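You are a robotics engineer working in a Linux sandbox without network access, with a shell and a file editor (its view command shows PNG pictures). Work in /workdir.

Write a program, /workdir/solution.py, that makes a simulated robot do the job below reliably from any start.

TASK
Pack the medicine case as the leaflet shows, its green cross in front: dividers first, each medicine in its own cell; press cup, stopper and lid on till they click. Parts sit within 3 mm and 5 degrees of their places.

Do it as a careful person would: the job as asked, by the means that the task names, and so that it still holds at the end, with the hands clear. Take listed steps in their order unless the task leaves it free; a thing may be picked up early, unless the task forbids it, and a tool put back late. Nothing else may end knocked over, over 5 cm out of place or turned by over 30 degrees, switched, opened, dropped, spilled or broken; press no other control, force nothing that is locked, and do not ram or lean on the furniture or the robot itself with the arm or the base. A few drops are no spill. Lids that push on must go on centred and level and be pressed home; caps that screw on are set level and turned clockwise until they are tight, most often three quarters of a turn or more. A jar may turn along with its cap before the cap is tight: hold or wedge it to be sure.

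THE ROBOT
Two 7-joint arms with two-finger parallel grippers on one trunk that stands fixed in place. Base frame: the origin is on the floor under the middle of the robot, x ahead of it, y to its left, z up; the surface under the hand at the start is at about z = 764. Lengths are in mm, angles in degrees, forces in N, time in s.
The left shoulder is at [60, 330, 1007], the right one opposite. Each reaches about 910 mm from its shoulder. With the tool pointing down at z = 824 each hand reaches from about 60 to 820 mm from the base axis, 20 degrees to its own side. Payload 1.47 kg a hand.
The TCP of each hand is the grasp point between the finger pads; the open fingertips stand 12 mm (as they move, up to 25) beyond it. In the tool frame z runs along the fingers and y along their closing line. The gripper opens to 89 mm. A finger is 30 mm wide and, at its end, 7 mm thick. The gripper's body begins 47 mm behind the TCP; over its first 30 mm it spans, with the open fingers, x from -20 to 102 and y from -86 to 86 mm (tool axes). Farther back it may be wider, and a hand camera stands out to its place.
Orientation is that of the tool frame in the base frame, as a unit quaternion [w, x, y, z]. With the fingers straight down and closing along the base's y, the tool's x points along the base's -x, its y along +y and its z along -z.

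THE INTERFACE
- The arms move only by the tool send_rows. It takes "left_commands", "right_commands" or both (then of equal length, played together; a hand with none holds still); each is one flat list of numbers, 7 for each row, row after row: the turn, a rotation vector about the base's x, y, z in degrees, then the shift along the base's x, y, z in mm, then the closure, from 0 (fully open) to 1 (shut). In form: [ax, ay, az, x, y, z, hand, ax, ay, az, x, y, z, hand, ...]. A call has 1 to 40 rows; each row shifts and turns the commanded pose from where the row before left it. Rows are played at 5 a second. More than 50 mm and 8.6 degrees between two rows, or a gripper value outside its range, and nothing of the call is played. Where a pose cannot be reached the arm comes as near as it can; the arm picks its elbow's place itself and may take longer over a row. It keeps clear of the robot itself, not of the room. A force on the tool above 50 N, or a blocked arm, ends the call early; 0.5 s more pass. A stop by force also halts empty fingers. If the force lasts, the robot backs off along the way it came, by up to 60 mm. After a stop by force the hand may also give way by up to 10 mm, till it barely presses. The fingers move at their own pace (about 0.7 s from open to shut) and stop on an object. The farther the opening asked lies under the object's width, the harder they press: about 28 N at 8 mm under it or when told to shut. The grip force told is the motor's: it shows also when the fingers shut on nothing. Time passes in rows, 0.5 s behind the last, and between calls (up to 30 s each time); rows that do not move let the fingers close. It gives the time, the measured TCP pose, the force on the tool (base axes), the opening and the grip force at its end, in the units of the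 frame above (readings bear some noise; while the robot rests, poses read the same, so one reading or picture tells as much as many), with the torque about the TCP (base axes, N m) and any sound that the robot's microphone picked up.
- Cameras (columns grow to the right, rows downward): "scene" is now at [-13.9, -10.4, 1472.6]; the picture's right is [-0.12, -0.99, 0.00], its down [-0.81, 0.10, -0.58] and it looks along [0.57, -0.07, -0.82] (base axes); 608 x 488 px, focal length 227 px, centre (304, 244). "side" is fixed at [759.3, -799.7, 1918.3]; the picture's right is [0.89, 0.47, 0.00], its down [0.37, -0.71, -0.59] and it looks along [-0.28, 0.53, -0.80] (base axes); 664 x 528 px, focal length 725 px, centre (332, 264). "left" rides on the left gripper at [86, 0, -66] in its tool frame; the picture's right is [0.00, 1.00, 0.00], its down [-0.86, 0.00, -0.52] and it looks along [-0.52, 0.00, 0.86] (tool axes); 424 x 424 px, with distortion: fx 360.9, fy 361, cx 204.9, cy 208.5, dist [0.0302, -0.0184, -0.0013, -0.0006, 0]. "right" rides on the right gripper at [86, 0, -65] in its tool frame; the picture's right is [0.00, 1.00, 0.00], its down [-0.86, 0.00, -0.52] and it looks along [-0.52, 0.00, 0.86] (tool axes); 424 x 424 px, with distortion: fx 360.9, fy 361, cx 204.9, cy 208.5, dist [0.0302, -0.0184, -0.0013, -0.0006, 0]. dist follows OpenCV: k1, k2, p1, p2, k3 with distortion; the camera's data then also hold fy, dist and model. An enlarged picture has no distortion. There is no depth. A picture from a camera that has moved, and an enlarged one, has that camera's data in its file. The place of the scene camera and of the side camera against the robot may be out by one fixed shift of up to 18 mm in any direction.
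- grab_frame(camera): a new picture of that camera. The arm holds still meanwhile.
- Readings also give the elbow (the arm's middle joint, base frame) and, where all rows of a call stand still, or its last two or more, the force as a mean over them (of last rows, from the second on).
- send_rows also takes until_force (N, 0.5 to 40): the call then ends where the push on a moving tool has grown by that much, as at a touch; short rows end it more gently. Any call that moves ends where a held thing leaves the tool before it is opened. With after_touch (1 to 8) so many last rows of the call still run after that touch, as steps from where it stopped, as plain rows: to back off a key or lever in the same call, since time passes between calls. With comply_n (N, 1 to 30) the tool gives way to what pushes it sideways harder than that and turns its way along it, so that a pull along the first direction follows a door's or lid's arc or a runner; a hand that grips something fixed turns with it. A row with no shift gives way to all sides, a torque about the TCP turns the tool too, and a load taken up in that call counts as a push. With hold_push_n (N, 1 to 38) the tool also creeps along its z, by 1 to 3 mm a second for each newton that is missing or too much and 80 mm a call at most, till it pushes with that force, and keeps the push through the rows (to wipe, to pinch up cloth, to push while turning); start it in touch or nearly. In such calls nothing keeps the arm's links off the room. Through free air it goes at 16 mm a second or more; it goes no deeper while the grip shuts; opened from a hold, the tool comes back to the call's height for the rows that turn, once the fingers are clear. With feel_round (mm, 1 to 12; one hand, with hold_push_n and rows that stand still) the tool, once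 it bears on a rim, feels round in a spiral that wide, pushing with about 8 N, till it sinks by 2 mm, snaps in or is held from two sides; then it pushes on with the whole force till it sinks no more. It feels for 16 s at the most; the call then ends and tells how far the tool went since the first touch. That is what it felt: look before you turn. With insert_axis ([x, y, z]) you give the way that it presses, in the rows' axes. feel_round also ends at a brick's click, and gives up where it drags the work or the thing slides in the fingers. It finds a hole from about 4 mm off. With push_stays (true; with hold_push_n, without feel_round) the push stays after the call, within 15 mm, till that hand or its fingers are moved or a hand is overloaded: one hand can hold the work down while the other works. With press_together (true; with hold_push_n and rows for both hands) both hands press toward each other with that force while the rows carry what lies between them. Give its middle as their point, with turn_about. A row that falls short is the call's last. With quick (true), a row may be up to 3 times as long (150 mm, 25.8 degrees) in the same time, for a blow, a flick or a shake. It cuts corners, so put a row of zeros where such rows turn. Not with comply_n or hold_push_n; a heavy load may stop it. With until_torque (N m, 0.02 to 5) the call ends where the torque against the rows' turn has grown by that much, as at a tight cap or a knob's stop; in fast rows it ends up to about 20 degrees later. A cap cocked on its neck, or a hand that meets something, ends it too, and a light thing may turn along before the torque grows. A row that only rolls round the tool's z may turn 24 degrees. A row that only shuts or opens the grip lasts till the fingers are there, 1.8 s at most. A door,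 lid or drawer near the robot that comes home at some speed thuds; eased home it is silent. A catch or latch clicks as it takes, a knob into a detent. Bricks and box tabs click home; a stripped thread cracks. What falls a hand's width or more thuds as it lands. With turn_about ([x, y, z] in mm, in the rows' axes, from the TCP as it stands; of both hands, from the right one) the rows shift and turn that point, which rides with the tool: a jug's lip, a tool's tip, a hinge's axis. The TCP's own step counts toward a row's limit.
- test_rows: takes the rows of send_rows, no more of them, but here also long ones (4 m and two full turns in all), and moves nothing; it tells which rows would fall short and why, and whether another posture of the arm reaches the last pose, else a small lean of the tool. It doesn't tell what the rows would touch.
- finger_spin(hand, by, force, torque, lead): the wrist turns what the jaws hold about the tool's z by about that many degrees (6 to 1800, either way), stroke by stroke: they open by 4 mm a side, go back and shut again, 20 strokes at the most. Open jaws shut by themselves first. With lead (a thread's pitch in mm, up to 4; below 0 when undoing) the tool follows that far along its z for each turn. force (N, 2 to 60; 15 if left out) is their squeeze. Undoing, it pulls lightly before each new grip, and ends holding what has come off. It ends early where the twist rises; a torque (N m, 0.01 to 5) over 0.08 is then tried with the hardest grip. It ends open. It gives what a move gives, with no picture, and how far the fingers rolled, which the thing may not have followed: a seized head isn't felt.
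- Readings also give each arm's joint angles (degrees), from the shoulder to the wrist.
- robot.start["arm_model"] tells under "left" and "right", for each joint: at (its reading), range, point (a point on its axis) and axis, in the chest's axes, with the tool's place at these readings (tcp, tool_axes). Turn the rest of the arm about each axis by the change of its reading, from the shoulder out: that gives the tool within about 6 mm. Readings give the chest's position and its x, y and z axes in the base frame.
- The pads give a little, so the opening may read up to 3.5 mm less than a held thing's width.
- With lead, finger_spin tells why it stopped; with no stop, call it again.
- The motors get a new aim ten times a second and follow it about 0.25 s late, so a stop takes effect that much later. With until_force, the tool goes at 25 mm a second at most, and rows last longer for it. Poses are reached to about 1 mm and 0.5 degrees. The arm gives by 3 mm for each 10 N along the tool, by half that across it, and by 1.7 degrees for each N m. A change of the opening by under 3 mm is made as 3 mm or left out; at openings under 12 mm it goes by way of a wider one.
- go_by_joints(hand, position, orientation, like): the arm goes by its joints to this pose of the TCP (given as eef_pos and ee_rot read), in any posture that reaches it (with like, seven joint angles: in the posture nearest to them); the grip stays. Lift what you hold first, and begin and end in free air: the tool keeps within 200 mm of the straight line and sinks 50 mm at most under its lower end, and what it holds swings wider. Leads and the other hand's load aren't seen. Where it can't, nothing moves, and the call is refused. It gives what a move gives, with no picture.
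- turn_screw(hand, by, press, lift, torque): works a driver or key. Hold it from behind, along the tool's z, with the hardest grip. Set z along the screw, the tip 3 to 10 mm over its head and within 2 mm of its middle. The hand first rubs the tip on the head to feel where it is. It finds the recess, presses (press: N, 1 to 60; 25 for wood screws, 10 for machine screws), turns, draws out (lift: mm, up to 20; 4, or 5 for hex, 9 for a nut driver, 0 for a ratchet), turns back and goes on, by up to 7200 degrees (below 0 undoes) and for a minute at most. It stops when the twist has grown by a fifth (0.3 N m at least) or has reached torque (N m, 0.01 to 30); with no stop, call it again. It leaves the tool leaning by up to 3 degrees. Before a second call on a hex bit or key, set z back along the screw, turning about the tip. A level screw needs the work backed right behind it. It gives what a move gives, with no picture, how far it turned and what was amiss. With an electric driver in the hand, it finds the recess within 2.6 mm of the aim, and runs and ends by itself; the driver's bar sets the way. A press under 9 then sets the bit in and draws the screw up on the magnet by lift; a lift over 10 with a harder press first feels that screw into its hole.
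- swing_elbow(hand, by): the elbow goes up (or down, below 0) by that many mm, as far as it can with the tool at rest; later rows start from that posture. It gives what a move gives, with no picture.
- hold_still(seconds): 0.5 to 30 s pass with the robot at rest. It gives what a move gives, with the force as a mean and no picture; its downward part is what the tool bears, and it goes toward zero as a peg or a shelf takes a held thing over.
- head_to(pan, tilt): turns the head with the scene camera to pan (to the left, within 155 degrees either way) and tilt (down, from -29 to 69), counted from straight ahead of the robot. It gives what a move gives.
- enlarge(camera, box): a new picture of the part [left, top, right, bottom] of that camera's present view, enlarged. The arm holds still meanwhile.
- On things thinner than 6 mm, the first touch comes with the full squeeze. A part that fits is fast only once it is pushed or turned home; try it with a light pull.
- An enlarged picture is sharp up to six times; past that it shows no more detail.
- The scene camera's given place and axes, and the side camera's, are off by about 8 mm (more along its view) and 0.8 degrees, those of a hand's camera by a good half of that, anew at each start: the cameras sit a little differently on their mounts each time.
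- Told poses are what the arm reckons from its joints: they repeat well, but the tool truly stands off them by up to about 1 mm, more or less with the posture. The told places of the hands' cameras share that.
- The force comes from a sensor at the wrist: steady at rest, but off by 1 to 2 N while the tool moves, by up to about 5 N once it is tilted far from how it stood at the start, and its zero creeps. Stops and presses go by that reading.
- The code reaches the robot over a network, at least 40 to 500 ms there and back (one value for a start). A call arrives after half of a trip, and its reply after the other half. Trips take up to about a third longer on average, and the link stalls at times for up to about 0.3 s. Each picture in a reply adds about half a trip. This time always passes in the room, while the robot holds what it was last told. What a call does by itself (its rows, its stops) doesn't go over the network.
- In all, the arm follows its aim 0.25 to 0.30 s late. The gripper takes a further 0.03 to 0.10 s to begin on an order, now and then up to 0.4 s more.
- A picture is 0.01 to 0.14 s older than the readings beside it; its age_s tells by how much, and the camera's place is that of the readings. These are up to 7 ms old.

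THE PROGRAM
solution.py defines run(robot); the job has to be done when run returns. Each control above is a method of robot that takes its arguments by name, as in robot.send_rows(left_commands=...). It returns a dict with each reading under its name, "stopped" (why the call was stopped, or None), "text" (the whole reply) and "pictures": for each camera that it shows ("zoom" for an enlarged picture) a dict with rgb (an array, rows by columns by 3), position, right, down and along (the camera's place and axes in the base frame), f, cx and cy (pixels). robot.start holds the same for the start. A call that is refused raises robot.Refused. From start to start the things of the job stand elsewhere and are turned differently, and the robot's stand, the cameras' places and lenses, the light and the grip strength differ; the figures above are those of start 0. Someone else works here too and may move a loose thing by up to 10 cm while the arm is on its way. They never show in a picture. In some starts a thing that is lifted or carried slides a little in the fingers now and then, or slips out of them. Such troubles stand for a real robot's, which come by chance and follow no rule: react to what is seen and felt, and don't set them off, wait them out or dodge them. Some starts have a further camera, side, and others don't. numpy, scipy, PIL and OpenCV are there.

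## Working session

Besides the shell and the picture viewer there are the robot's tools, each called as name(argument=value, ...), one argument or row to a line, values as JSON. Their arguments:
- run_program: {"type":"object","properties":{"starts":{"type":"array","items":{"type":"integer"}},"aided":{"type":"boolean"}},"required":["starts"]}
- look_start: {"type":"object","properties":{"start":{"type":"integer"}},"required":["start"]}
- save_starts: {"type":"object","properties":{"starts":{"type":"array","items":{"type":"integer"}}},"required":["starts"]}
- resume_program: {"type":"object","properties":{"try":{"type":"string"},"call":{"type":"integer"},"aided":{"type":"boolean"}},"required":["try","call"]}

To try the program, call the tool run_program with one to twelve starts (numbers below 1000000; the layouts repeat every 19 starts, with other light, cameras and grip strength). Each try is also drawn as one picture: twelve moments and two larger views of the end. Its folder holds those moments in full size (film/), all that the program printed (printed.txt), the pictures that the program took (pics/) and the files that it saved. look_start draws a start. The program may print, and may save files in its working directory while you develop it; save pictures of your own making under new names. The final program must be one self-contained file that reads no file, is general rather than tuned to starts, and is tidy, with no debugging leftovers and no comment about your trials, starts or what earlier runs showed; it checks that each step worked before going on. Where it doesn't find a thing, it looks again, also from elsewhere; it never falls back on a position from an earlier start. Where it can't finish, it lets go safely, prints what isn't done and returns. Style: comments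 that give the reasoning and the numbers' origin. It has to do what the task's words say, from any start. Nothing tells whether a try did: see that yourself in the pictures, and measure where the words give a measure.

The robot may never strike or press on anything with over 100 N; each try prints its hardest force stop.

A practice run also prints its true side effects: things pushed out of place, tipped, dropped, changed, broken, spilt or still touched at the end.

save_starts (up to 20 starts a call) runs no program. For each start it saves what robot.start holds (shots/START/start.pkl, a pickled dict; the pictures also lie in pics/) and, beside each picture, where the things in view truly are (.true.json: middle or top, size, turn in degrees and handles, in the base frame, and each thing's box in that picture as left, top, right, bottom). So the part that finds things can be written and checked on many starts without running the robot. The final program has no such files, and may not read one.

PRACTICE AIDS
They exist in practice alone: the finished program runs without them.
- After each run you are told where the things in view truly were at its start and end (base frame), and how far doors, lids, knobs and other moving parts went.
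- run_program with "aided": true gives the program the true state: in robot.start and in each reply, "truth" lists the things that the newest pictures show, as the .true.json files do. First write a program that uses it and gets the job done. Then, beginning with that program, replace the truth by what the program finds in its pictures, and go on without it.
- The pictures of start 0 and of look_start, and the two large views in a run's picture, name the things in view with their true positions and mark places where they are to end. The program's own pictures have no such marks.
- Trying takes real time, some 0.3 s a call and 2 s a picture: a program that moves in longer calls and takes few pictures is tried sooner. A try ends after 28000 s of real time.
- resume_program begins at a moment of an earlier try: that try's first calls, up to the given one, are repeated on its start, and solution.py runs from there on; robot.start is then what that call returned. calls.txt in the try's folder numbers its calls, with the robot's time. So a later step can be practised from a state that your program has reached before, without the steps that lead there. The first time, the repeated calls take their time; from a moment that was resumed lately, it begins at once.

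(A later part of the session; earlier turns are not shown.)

```bash
cd /workdir && sed -n 1730,2080p solution.py
```

```text
def way_out(tool):
    """Upward, as nearly as the fingers can go without moving sideways against the part."""
    return unit(Z - tool[:3, 1] * tool[2, 1])


def lean_cost(tools):
    """A tool works best pointing down and closing level; past 76 and 46 degrees it is no use."""
    lean = np.degrees(np.arccos(np.clip(-tools[..., 2, 2], -1, 1)))
    slope = np.degrees(np.arcsin(np.clip(np.abs(tools[..., 2, 1]), 0, 1)))
    return np.where((lean < 76) & (slope < 46), (lean / 22) ** 1.5 + (slope / 10) ** 2, np.inf)


def alike(part, T):
    """The poses that the part's symmetry makes the same as T."""
    if part.kind == "round" and tilt(T) > 0.5:      # so that at one of them the fingers close level
        T = T @ pose(R=turn(Z, heading(T[2, :2])))
    return T @ part.symmetries


def resting(part, R, spot):
    """The part turned by R, with its middle over the spot and its lowest point as high as that."""
    middle = R @ part.shape.middle
    return pose(spot - [middle[0], middle[1], (part.shape.points @ R[2]).min()], R)


class Planner(Workcell):

    def goal(self, part):
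        return (self.case @ self.front if part.base is None else part.base.pose) @ part.goal

    def stance(self, arm, part, T, hold, grip, obstacles, lift, bound=np.inf):
        """The best Stance to have the part at T in this grip, if one costs less than `bound`.

        The arm must also reach the pose that lies `lift` above it.
        """
        ats = alike(part, T)
        costs, best = lean_cost(ats @ grip), None
        fences = [(CLUTTER, self.case), self.parked_bodies[self.other(arm)]]
        for k in np.argsort(costs):
            if costs[k] >= bound:
                break
            tool = ats[k] @ grip
            joints = arm.posture(tool)
            if joints is None:
                continue
            # What has been tried before is less promising than something new.
            cost = costs[k] + arm.strain(tool, joints) + 1.5 * sum(
                np.linalg.norm(difference(tool, earlier)) < 12 for earlier in part.tried)
            above = shifted(tool, way_out(tool) * lift)
            joints_above = arm.posture(above) if cost < bound else None
            if joints_above is None or self.room(arm, above, joints_above, fences, 60, 25) < 25:
                continue
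            # The fingers open 9 mm a side where they can, else less; while the opening is small,
            # their tips stand lower.
            for extra, penalty in ((18, 0), (9, 1), (5, 2.5)):
                opening, room = min(max(hold.width + extra, 14), FULL_OPENING), 6
                for rise, width in ((0, hold.width), (0, opening), (20, opening), (40, opening)):
                    if room > 1.2 and cost + penalty + 0.5 * (6 - room) < bound:
                        T = shifted(tool, way_out(tool) * rise)
                        room = self.room(arm, T, joints, obstacles, width, room)
                if room > 1.2 and cost + penalty + 0.5 * (6 - room) < bound:
                    best = Stance(cost + penalty + 0.5 * (6 - room), tool, ats[k], opening)
                    bound = best.cost
        return best

    def plans(self, part, T, goals, arms):
        """For each goal that the part can be brought to from T, the best Plan; None is mid-air."""
        obstacles, ats = self.obstacles(part), alike(part, T)
        ways = [(hold.cost + 3 * (arm is not arms[0]), arm, hold, grip)
                for arm in arms for hold, grip in part.grips]
        floor = np.array([cost + lean_cost(ats @ grip).min() for cost, _, _, grip in ways])

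        @functools.lru_cache(maxsize=None)
        def take(k):
            return self.stance(ways[k][1], part, T, *ways[k][2:], obstacles, HOVER)

        for goal in goals:
            best, bound = None, np.inf
            least = floor + [0 if goal is None else lean_cost(alike(part, goal) @ grip).min()
                             for *_, grip in ways]
            for k in np.argsort(least):
                if least[k] >= bound:
                    break
                if take(k):
                    cost, arm, hold, grip = ways[k]
                    cost += take(k).cost
                    if goal is not None:
                        put = self.stance(arm, part, goal, hold, grip, obstacles, CARRY,
                                          bound - cost)
                        cost += put.cost if put else np.inf
                    if cost < bound:
                        best, bound = Plan(cost, arm, hold, take(k), goal), cost
            if best:
                yield best

    def free_spots(self, part, near):
        """Points on the board with room for the part, the nearest first."""
        def roomy(spot):
            if part.kind == "lid":      # it is long, and always set down the same way round
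                return clearance(spot + LID.surface, things, 21) > 20
            return clearance(spot[None] + Z * 10, things, 150) > part.shape.radius + 15

        things = self.things(part) + [(BLOCKS, self.case)]
        spots = [apply(self.case, [x, y, 0])
                 for x in range(-70, 190, 35) for y in range(-375, 380, 50)]
        return sorted(filter(roomy, spots), key=lambda spot: np.linalg.norm(spot - near))

    def ways_home(self, part):
        """Plans that bring the part to its place, or into a better pose for that; best first.

        A fallen part is stood up on a free spot, unless it can go home with little lean. Failing
        that it is laid on its side, brought nearer, or handed to the other hand.
        """
        near = apply(part.pose, part.shape.middle)
        arms = self.arms_by_distance(near)
        handy = np.array([480, arms[0].side * 230, near[2]])    # where that arm can lean every way
        spots = self.free_spots(part, (near + handy) / 2)[:28:2]
        direct = list(self.plans(part, part.pose, [self.goal(part)], arms))
        yield from (plan for plan in direct if plan.cost < 9 or tilt(part.pose) < 45)
        if part.kind != "divider":
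            for plan in self.plans(part, part.pose, [pose(spot) for spot in spots], arms):
                if any(self.plans(part, plan.goal, [self.goal(part)], arms)):
                    yield plan
        yield from direct
        if part.kind in ("round", "carton") and tilt(part.pose) > 10:
            sides = [turn(Z, yaw) @ turn(axis, 90) for axis in (Y, X) for yaw in range(0, 360, 45)]
            lying = [resting(part, R, spot) for spot in spots[::3] for R in sides]
            for plan in self.plans(part, part.pose, lying, arms):
                spot = np.r_[apply(plan.goal, part.shape.middle)[:2], self.case[2, 3]]
                if any(self.plans(part, plan.goal, [pose(spot)], arms)):
                    yield plan
            handier = [resting(part, part.pose[:3, :3], spot)
                       for spot in self.free_spots(part, handy)[:8]
                       if np.linalg.norm(spot - handy) < np.linalg.norm(near - handy) - 60]
            yield from self.plans(part, part.pose, handier, arms)
        if tilt(part.pose) > 10:
            yield from self.plans(part, part.pose, [None], arms)

    def drags(self, part):
        """Clear, level shifts of the part; first those that end where it can be taken."""
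        def is_open(shift):
            off_board = BOARD.distance(apply(inverse(self.case), middle + shift) * [1, 1, 0])
            return off_board < farthest and clearance(points + shift, obstacles, 1) > touching

        def cost(shift):
            tried = sum(np.linalg.norm((middle + shift - T[:3, 3])[:2]) < 25 for T in part.tried)
            return np.linalg.norm(shift) - clearance(points + shift, others, 45) + 200 * tried

        # Raised a little, so that what the part lies on doesn't count as being in its way.
        points, middle = apply(part.pose, part.shape.surface) + 3 * Z, part.last_seen
        obstacles, others = self.obstacles(part), self.things(part) + [(BLOCKS, self.case)]
        farthest = 1 if points[:, 2].min() > self.case[2, 3] else 60    # it is on the table then
        touching, shifts = clearance(points, obstacles, 1) - 3, []
        for yaw in range(0, 360, 10):
            way = np.outer(range(10, 220, 10), turn(Z, yaw) @ X)
            shifts += list(itertools.takewhile(is_open, way))[2::3]
        arms, shifts = self.arms_by_distance(middle), sorted(shifts, key=cost)[:36]
        for shift in shifts:    # the part may lag behind, so a little less has to do
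            if any(self.plans(part, shifted(part.pose, 0.8 * shift), [None], arms)):
                yield shift
        yield from shifts

    def meeting(self, giver):
        """Where a hand shall offer its part: its pose, and the other hand's hold and grip."""
        def misses_giver(hold, grip):
            stages = ((grip, hold.width + 18), (grip @ pose(-Z * HOVER), FULL_OPENING))
            return all(clearance(apply(T, gripper(round(width))[2]), hand, 9) > 8
                       for T, width in stages)

        part, taker, obstacles = giver.held, self.other(giver), self.obstacles()
        hand = [(gripper(round(giver.opening + 18))[1], inverse(giver.in_hand))]
        grips, options = [], []
        for hold, grip in part.grips:
            put = self.stance(taker, part, self.goal(part), hold, grip, obstacles, CARRY)
            grips += [(put.cost + hold.cost, hold, turned) for turned in part.symmetries @ grip
                      if put and misses_giver(hold, turned)]
        # Each hand leans in from its own side, above a free spot.
        middle = np.array([450, 0, self.case[2, 3]])
        spots = self.free_spots(part, middle)[:12:4] + [middle]
        for (k, spot), height, yaw, lean, roll in itertools.product(
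                enumerate(spots), (130, 200), (-30, 0, 30), (35, 45, 55), range(0, 360, 30)):
            R = pointing_down(taker.side * 90 + yaw, lean) @ turn(Z, roll)
            offer = pose(spot + Z * height, R)
            for cost, hold, grip in grips:
                tool = offer @ giver.in_hand @ grip
                askew = angle_between(tool[:3, 2], giver.side * Y - Z)
                options.append((cost + k + height / 60 + askew / 10, offer, tool, hold, grip))
        for _, offer, tool, hold, grip in sorted(options, key=lambda item: item[0])[:1500]:
            far = tool @ pose(-Z * APART)
            poses = ((giver, offer), (giver, offer @ pose(-Z * APART)), (taker, tool), (taker, far))
            if all(self.fits(arm, T, obstacles, 25) for arm, T in poses):
                body = giver.body(giver.posture(offer))
                if self.room(taker, far, taker.posture(far), [body], FULL_OPENING, 25) >= 25:
                    return offer, hold, grip
        raise Trouble(f"the {part.name} can't be handed over")


# ---------------------------------------------------------------------------------- the job

NEAR_ENOUGH, STRAIGHT_ENOUGH = 2.0, 3.5     # of the 3 mm and 5 degrees; the rest is for measuring
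HARDEST_PUSH = 46.5                         # push fits take up to 45 N; at 50 N the robot stops
ROUNDS_A_PART, ROUNDS_IN_ALL = 16, 100      # a slip and standing the part up again take three
PATIENCE = 1800.0                           # seconds for one part; a plain round takes under 100


class Job(Planner):

    reviewed = False        # whether the medicines have been checked since anything last fell

    # ---- taking

    def close_on(self, arm, part, hold, stance):
        """Goes in from where the hand hovers and closes the fingers; backs out if that fails."""
        hover = arm.aim
        arm.open_to(stance.opening)
        met = arm.bumps(stance.tool)
        if not met:
            if hold.bite < 0:
                arm.move(stance.tool @ pose(Z * 6), step=1, touch=2.5)
            arm.open_to(hold.width - hold.squeeze)
        if met or not arm.grips(hold):
            arm.open_to(stance.opening)
            arm.move(hover, step=15)
            raise Trouble(f"the fingers did not get hold of the {part.name}")
        arm.held, arm.hold, arm.in_hand = part, hold, inverse(arm.aim) @ stance.at

    def take(self, part, plan):
        """Takes the part and lifts it; False if it is the lid, and proves fast on the case."""
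        arm, tool = plan.arm, plan.take.tool
        part.tried.append(tool)
        hover = shifted(tool, way_out(tool) * HOVER)
        self.open_wide(arm)
        if not self.fits(arm, hover, self.obstacles(), 6):
            arm.open_to(plan.take.opening)
        self.travel(arm, hover)
        # A last look from just above: someone may have moved it.
        view = self.picture(arm)
        seen = refit(part, part.pose, [view], free(3, 0.5, 0, 1), self.things(part))
        before, now = apply(part.pose, part.shape.middle), apply(seen.pose, part.shape.middle)
        across = np.cross(now - before, unit(before - view.eye))    # one view tells little of depth
        if merit(seen) < 0.55 or np.linalg.norm(across) > 3.5:
            raise Trouble(f"the {part.name} is not where it was")
        self.close_on(arm, part, plan.hold, plan.take)
        part.packed = False
        # The lid weighs 1.3 N, and 7 N with the full case hanging on it: a light pull tells.
        if (part.kind == "lid" and self.is_home(part, slack=5)
                and arm.move(shifted(tool, Z * 8), step=1, touch=4.5)):
            arm.move(tool, step=2)
            self.let_go(arm, plan.take.opening)
            part.packed = part.clicked = True
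            return False
        arm.move(shifted(tool, Z * 8), shifted(tool, Z * 16), shifted(tool, Z * HOVER), step=15)
        return True

    def hand_over(self, giver):
        """Passes the held part to the other hand, and returns that arm."""
        part, taker = giver.held, self.other(giver)
        offer, hold, grip = self.meeting(giver)
        self.travel(giver, offer)
        self.open_wide(taker)
        self.travel(taker, offer @ giver.in_hand @ grip @ pose(-Z * APART), alone=False)
        far = taker.aim
        try:
            self.measure_held(giver, self.both_views(giver, zoom=1))
            at = giver.pose @ giver.in_hand
            taker.move(at @ grip @ pose(-Z * HOVER), step=20)
            view = self.picture(taker)
            at = fit(part.shape, at, [view], free(1.5, 1.5, 0.5, 0.5), self.things())[0]
            self.close_on(taker, part, hold, Stance(0, at @ grip, at, hold.width + 18))
        except Trouble:
            taker.move(far, step=20)
            raise
        giver.held = None
        giver.open_to(giver.hold.width + 18)
        giver.move(giver.aim @ pose(-Z * 20), giver.aim @ pose(-Z * APART), step=20)
        self.park(giver)
        return taker

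    # ---- placing

    def watch(self, arm, goal):
        """Brings the other hand's camera to see the held part from the side; returns its zoom."""
        part, tool = arm.held, goal @ inverse(arm.in_hand)
        points = np.vstack([apply(shifted(goal, Z * z), part.shape.surface[::7])
                            for z in (part.entry, 80)])
        screens = self.things() + [(gripper(round(arm.opening))[1], shifted(tool, Z * 80))]

        def cost(sight):    # a view along that of the holding hand, or edge on, adds nothing
            return (max(0, 60 - angle_between(sight, tool[:3, :3] @ CAMERA_ALONG)) / 9
                    + (part.kind == "divider") * 12 * max(0, 0.45 - abs(sight @ goal[:3, 0])))

        beside = [arm.body(), arm.body(arm.posture(tool, margin=0))]
        self.open_wide(self.other(arm))
        for distance in (420, 520):
            try:
                self.face(self.other(arm), points, distance, 52, cost, screens, beside)
                return 0.55 * distance / (part.shape.radius + 45)
            except Trouble:
                pass
        return None

    def both_views(self, arm, zoom):
        return [self.picture(arm)] + ([self.picture(self.other(arm), zoom)] if zoom else [])

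    def measure_held(self, arm, views):
        """Finds how the part sits in the fingers now. Between the pads it can slide and swing."""
        part, tool, others, play = arm.held, arm.pose, self.things(), [4, 1.2, 4, 1, 5, 1]
        if arm.hold.width < 5:      # a plate lies flat on the pads: surer than a view of its edge
            x, y = Y * np.sign(arm.in_hand[1, 0]), unit(arm.in_hand[:3, 1] * [1, 0, 1])
            arm.in_hand = pose(arm.in_hand[:3, 3] * [1, 0, 1], np.c_[x, y, np.cross(x, y)])
            play = [4, 0.3, 4, 0, 5, 0]
        freedom = (np.kron(np.eye(2), tool[:3, :3]) * play)[:, np.flatnonzero(play)]

        def fitted(in_hand):
            return refit(part, tool @ in_hand, views, freedom, others)

        best = fitted(arm.in_hand)
        slid = difference(inverse(tool) @ best.pose, arm.in_hand)
        if best.edges < 0.5 or np.abs(slid).max() > 2.5:
            pivot = pose(apply(arm.in_hand, arm.hold.point))
            for x, z, swing in itertools.product((-6, 0, 6), (0, 7), (-24, -12, 0, 12, 24)):
                slip = nudged(pivot, np.array([x, 0, z, 0, swing, 0])) @ inverse(pivot)
                best = max(best, fitted(slip @ arm.in_hand), key=merit)
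        if merit(best) < 0.55 or not arm.grips(arm.hold):
            raise Trouble(f"the {part.name} is not to be seen in the fingers")
        arm.in_hand = inverse(tool) @ best.pose

    def line_up(self, arm, zoom, put, turned):
        """The tool's pose that sets the held part down truly; `turned` is None for a free spot.

        What the part goes onto is refitted in the same views, so that the arms' errors cancel.
        """
        part, views = arm.held, self.both_views(arm, zoom)
        if turned is not None:
            self.follow_case(views, [(part.shape, arm.pose @ arm.in_hand)])
        self.measure_held(arm, views)
        if turned is None:
            return put.at @ inverse(arm.in_hand)
        if part.base:
            others = self.things(part.base) + [(part.shape, arm.pose @ arm.in_hand)]
            part.base.pose = fit(*part.base.thing, views, free(2, 0.3, 0, 0), others)[0]
        return self.goal(part) @ turned @ inverse(arm.in_hand)

    def slide_down(self, arm, tool, enough):
        """Lowers the held part by feel, till it is within `enough` of `tool` or gets no farther.

        Where it rubs on its guides, the hand gives way to their push and goes on. Returns the
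        height that is left.
        """
        unloaded, left, touch = arm.force, np.inf, 4
        while True:
```

```bash
cd /workdir && sed -n 2080,2400p solution.py
```

```text
        while True:
            way = [shifted(tool, Z * z) for z in range(5, -6, -1) if z < left]
            arm.move(*way, step=2.5, touch=touch)
            before, left, touch = left, arm.pose[2, 3] - tool[2, 3], 7
            if left < enough or before - left < 0.7:
                return left
            aside = arm.pose[:3, 3] - tool[:3, 3] + np.clip(0.25 * (arm.force - unloaded), -1, 1)
            tool = shifted(tool, aside * [1, 1, 0])

    def put(self, arm, goal, for_good):
        """Carries the held part over the goal, lines it up by sight, and sets it down by feel."""
        part = arm.held
        put = self.stance(arm, part, goal, arm.hold, inverse(arm.in_hand), self.obstacles(), CARRY)
        if put is None:
            raise Trouble(f"the {part.name} can't be set down the way it is held")
        turned, entry = (inverse(goal) @ put.at, part.entry + 4) if for_good else (None, 8)
        high = next((z for z in range(30, 100, 10) if clearance(
            apply(shifted(put.at, Z * z), part.shape.surface), self.obstacles(), 20) >= 20), 100)
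        self.travel(arm, shifted(put.tool, Z * high))
        part.tried.append(put.tool)
        zoom = self.watch(arm, put.at)
        tool = self.line_up(arm, zoom, put, turned)
        joints = arm.posture(tool, margin=0.3)
        if joints is None or self.room(arm, tool, joints, self.obstacles(), put.opening) < 0.3:
            raise Trouble(f"the {part.name} has slid too far in the fingers")
        if arm.bumps(shifted(tool, Z * high), shifted(tool, Z * entry)):
            arm.move(shifted(tool, Z * high), step=15)
            raise Trouble(f"the {part.name} met something on its way down")
        clicks, is_divider = self.link.clicks, part.kind == "divider"
        # A divider's slots leave it 0.5 mm a side along its x, so that way is tried farthest.
        for dither in (0 * X, X, -X, Y, -Y, 2 * X, -2 * X):
            tool = shifted(self.line_up(arm, zoom, put, turned), put.at[:3, :3] @ dither * 0.75)
            arm.move(shifted(tool, Z * entry))
            unloaded = arm.force[2]
            # A stop within 5 mm is the floor or the seat. A divider that is well into its slots
            # finds the rest of the way once it is let go.
            if self.slide_down(arm, tool, 2.5 if is_divider else 5) < (22 if is_divider else 5):
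                break
            arm.move(shifted(arm.aim, Z * (tool[2, 3] + entry - arm.aim[2, 3])), step=10)
        else:
            arm.move(shifted(tool, Z * high), step=15)
            raise Trouble(f"the {part.name} does not go in")
        if part.clicks and for_good:    # under a harder push it would slide between the pads
            self.press(arm, unloaded, 0.9 * arm.reading("gripper_force"), tool[2, 3] - 3, clicks)
        part.pose = tool @ arm.in_hand
        self.let_go(arm, put.opening)
        if for_good:
            self.open_wide(arm)
            # The click may come only as the fingers open.
            part.clicked = part.clicks and self.link.clicks > clicks
            self.inspect([self.joined(part)], self.both_views(arm, zoom))

    def let_go(self, arm, opening):
        arm.held.last_seen = apply(arm.held.pose, arm.held.shape.middle)
        arm.held = None
        arm.open_to(opening)
        arm.move(shifted(arm.aim, way_out(arm.aim) * HOVER), step=10)

    # ---- pressing home

    def press(self, arm, unloaded, most, lowest, clicks):
        """Pushes ever harder, till a click, `most` N or the height `lowest`; returns the push.

        Under the push the arm gives by 0.3 to 1 mm a newton, and not only upward: left alone it
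        would drag the part sideways. So each step allows for what the arm gave at the last.
        """
        at, push = arm.aim, 0.0
        for _ in range(14):
            if self.link.clicks > clicks or push > most - 1 or at[2, 3] < lowest:
                break
            given = difference(arm.pose, arm.aim)
            if push < 3:
                aim = shifted(arm.aim, -Z * 2.5)
            else:
                aim = nudged(at, -given * min(2 * push, push + 8, most) / push)
            arm.move(aim, aim, step=2)
            at, push = pose([*at[:2, 3], arm.pose[2, 3]], at[:3, :3]), arm.force[2] - unloaded
        arm.move(at, step=3)
        return push

    def poke(self, part, points, rise):
        """Brings shut fingertips `rise` over the first of the points; there has to be room for them
        at each. Returns the arm and its pose with the tips at that point."""
        over = points[0] + Z * rise
        for arm in self.arms_by_distance(over):
            turns, back = [pointing_down(yaw) for yaw in range(0, 360, 45)], arm.aim[:3, :3].T
            for R in sorted(turns, key=lambda R: np.linalg.norm(turn_vector(R @ back))):
                tools = [pose(point + Z * fingertip(0), R) for point in [over, *points]]
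                postures = [arm.posture(T, margin=0.6) for T in tools]
                if all(joints is not None for joints in postures) and all(
                        self.room(arm, T, joints, self.obstacles(part), 1) > 2
                        for T, joints in zip(tools, postures)):
                    arm.open_to(0)
                    self.travel(arm, tools[0])
                    return arm, tools[1]
        raise Trouble(f"the fingertips can't get at the {part.name}")

    def press_with_fingertips(self, part):
        """Presses on the part's top with shut fingers, which can push harder than a grip holds."""
        arm, tool = self.poke(part, [apply(part.pose, Z * part.shape.points[:, 2].max())], 25)
        unloaded, clicks, part.borne = arm.force[2], self.link.clicks, 0.0
        if arm.move(shifted(tool, Z * -10), step=2, touch=4):
            part.borne = self.press(arm, unloaded, HARDEST_PUSH, tool[2, 3] - 8, clicks)
        arm.move(shifted(tool, Z * 25), step=10)
        part.clicked = self.link.clicks > clicks
        self.joined(part)

    # ---- checking

    def is_home(self, part, slack=0.0):
        """Whether the part is at its place, or no more than `slack` above it."""
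        goal = self.goal(part)
        off = apply(part.pose, part.shape.middle) - apply(goal, part.shape.middle)
        # What sits in slots or has clicked on is held true, and only has to be at the right one.
        # The rest is judged less strictly with each try, as each brings the risk of a slip.
        held_true = part.kind == "divider" or part.clicks
        near = 4.5 if held_true else min(NEAR_ENOUGH + 0.1 * len(part.tried), 2.7)
        if part.kind == "divider":      # its ends are hidden, so it is poorly measured lengthwise
            off -= 0.6 * (off @ goal[:3, 1]) * goal[:3, 1]
        return (np.linalg.norm(off[:2]) < near and -4 < off[2] < 2.8 + slack
                and turn_between(part, part.pose, goal) < STRAIGHT_ENOUGH + slack)

    @staticmethod
    def joined(part):
        """The part, or once it has clicked onto a bottle, that bottle with it."""
        if part.clicked and part.base:
            part.base.join(part)
            return part.base
        return part

    def settle(self, part):
        """Notes whether the part, as just measured, is packed."""
        part.packed = self.is_home(part) and (part.clicked or not part.clicks)

    def inspect(self, parts, views):
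        """Checks parts that should be at their places; what isn't surely so gets a closer look."""
        self.follow_case(views)
        for part in parts:
            seen = best_fit(part, [part.pose], views, self.things(part))
            part.packed = False
            if convincing(seen):
                part.pose = seen.pose
                self.settle(part)

    # ---- trouble

    def set_aside(self, arm):
        """Sets the held part down by feel, as it is held; on a free spot if one can be reached."""
        part = arm.held
        R = (arm.aim @ arm.in_hand)[:3, :3]
        for spot in self.free_spots(part, arm.aim[:3, 3])[:8]:
            above = resting(part, R, spot + Z * 40) @ inverse(arm.in_hand)
            if self.fits(arm, above, self.obstacles(), CLEAR):
                with contextlib.suppress(Trouble):
                    self.travel(arm, above)
                    break
        lowest = apply(arm.aim @ arm.in_hand, part.shape.points)[:, 2].min()
        arm.move(shifted(arm.aim, Z * (self.table - 6 - lowest)), step=3, touch=4)
        part.pose = arm.pose @ arm.in_hand
        self.let_go(arm, arm.hold.width + 12)

    def recover(self):
        """Frees the hands after trouble. What has slipped out is looked for under the hand."""
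        for arm in self.arms:
            if arm.held and arm.grips(arm.hold):
                with contextlib.suppress(Trouble):
                    self.set_aside(arm)
            if arm.held:
                part, arm.held = arm.held, None
                part.hunches = [T for T in (part.pose, self.goal(part))
                                if np.linalg.norm((T - arm.pose)[:2, 3]) < 100]
                part.pose, part.last_seen = None, apply(arm.pose @ arm.in_hand, part.shape.middle)
                part.fell, self.reviewed = True, False
                arm.open_to(arm.hold.width + 12)
                with contextlib.suppress(Trouble):
                    arm.move(shifted(arm.aim, Z * HOVER), step=15)

    def drag(self, part):
        """Draws a part into the open, with the fingertips on its top; False if there is no way."""
        heights = apply(part.pose, part.shape.points)[:, 2]
        top = np.r_[part.last_seen[:2], heights.max() + 3]
        for shift in self.drags(part):
            with contextlib.suppress(Trouble):
                arm, tool = self.poke(part, np.linspace(top, top + shift, 8), 40)
                break
        else:
            return False
        part.tried.append(shifted(tool, shift))
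        if arm.move(shifted(tool, -Z * (np.ptp(heights) + 6)), step=2, touch=3):
            part.pose, part.last_seen = None, part.last_seen + shift
            # The rows that stand still give the push a second to build up.
            arm.move(*[arm.aim] * 5, shifted(arm.aim, shift), step=3, hold_push_n=5.0)
        arm.move(shifted(arm.aim, Z * 70), step=15)
        arm.commanded = arm.told    # the robot has moved its aim to keep up the push
        return True

    def move_away(self, part, point):
        """Sets the part down on a free spot well away from the point; False if there is no way."""
        self.locate(part)
        spots = [pose(spot) for spot in self.free_spots(part, part.last_seen)
                 if np.linalg.norm(spot - point) > 150]
        arms = self.arms_by_distance(part.last_seen)
        plan = next(self.plans(part, part.pose, spots[:14], arms), None)
        if plan and self.take(part, plan):
            self.put(plan.arm, plan.goal, for_good=False)
        return plan is not None

    def make_room(self, part):
        """For a part that the fingers can't get at: gets it and its neighbours apart."""
        def gap(other):
            return clearance(apply(other.pose, other.shape.surface), [part.thing], 60)

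        in_the_case = in_case(self.case, part.last_seen)
        near = [p for p in self.parts if p is not part and p.pose is not None and gap(p) < 60
                and (in_the_case or not p.packed)]
        for other in near:      # the short dividers are alike, so another of them may go first
            if other.shape is part.shape and not other.packed and tilt(other.pose) < 10:
                return self.advance(other)
        movable = sorted((p for p in near if p.kind != "divider"), key=gap)
        remedies = [functools.partial(self.move_away, p, part.last_seen) for p in movable[:3]]
        in_a_rack = part.kind == "divider" and tilt(part.pose) < 12
        if not in_the_case and not in_a_rack:   # a medicine would tip or roll: the last resort
            low = part.kind == "divider" or part.base
            remedies.insert(0 if low else len(remedies), functools.partial(self.drag, part))
        if not any(remedy() for remedy in remedies):
            raise Trouble(f"there is no way to take the {part.name}")

    # ---- the steps

    def advance(self, part):
        """Measures the part and does the next thing that it needs."""
        self.find_strays()
        self.locate(part)
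        if part.borne and part.borne > HARDEST_PUSH - 2 and self.is_home(part):
            part.clicked = True     # unheard, but no push fit takes more
        self.settle(self.joined(part))
        if part.packed:
            return
        if part.clicks and part.borne is None and self.is_home(part, slack=5):
            return self.press_with_fingertips(part)
        part.clicked, part.borne = False, None
        plan = next(self.ways_home(part), None)
        if plan is None:
            return self.make_room(part)
        goal = self.goal(part)
        for_good = plan.goal is None or np.allclose(plan.goal, goal)
        if not self.take(part, plan):
            return
        if plan.goal is None:
            self.put(self.hand_over(plan.arm), goal, for_good)
        else:
            self.put(plan.arm, plan.goal, for_good)

    def review(self, lid):
        """Later work may have shifted the medicines, and the lid will hide them: checks them all.

        A lid that has fallen onto them comes off first; one that fell into place has missed them.
        """
        medicines = [p for p in self.parts if p.kind != "divider" and not p.clicks]
        filled_case = [(CASE, self.case)] + [p.thing for p in medicines]
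        if lid.fell:
            self.locate(lid)
        if not lid.fell or clearance(apply(lid.pose, LID.surface), filled_case, 9) > 5:
            self.inspect(medicines, self.look_into_case())
        elif not self.is_home(lid, slack=5) and self.move_away(lid, self.case[:3, 3]):
            return
        self.reviewed = True

    def pack(self):
        """Works on the first part that isn't packed, round after round, until none is left."""
        self.get_ready()
        self.survey()
        part = None
        for _ in range(ROUNDS_IN_ALL):
            waiting = [p for p in self.parts if not p.packed]
            if not waiting:
                return
            # A part that has had to make room for another goes back in after that one.
            if part is not waiting[0] and (part not in waiting or part.kind == "lid"):
                part, rounds, began = waiting[0], 0, self.link.readings["t"]
            rounds += 1
            if rounds > ROUNDS_A_PART or self.link.readings["t"] > began + PATIENCE:
                break
            try:
                if part.kind == "lid" and not self.reviewed:
                    self.review(part)
                else:
                    self.advance(part)
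            except Trouble as trouble:
                print(f"{part.name}: {trouble}")
                self.recover()
        raise Trouble(f"the {part.name} could not be packed")

    def stand_clear(self):
        """Sets down whatever is still held, and takes both hands away."""
        with contextlib.suppress(Trouble):
            self.recover()
        for arm in self.arms:
            with contextlib.suppress(Trouble):
                self.park(arm)


def run(robot):
    job = Job(robot)
    try:
        job.pack()
    except Exception as error:      # whatever went wrong, the hands have to let go safely
        print(f"Stopped: {error}")
    if job.case is not None:
        job.stand_clear()
    left = [part.name for part in job.parts if not part.packed]
    print("Not done: " + ", ".join(left) if left else "The case is packed and shut.")
```

```bash
cd /workdir && md5sum solution.py && cp solution.py final_v8.py && grep -n "truth\|open(\|pickle\|import os" solution.py; df -h /workdir | tail -1
```

```text
69a3becb855a6c073f02b53e82c66cc6  solution.py
1870:        def is_open(shift):
/dev/vda        252G  2.7G   79G   4% /
```

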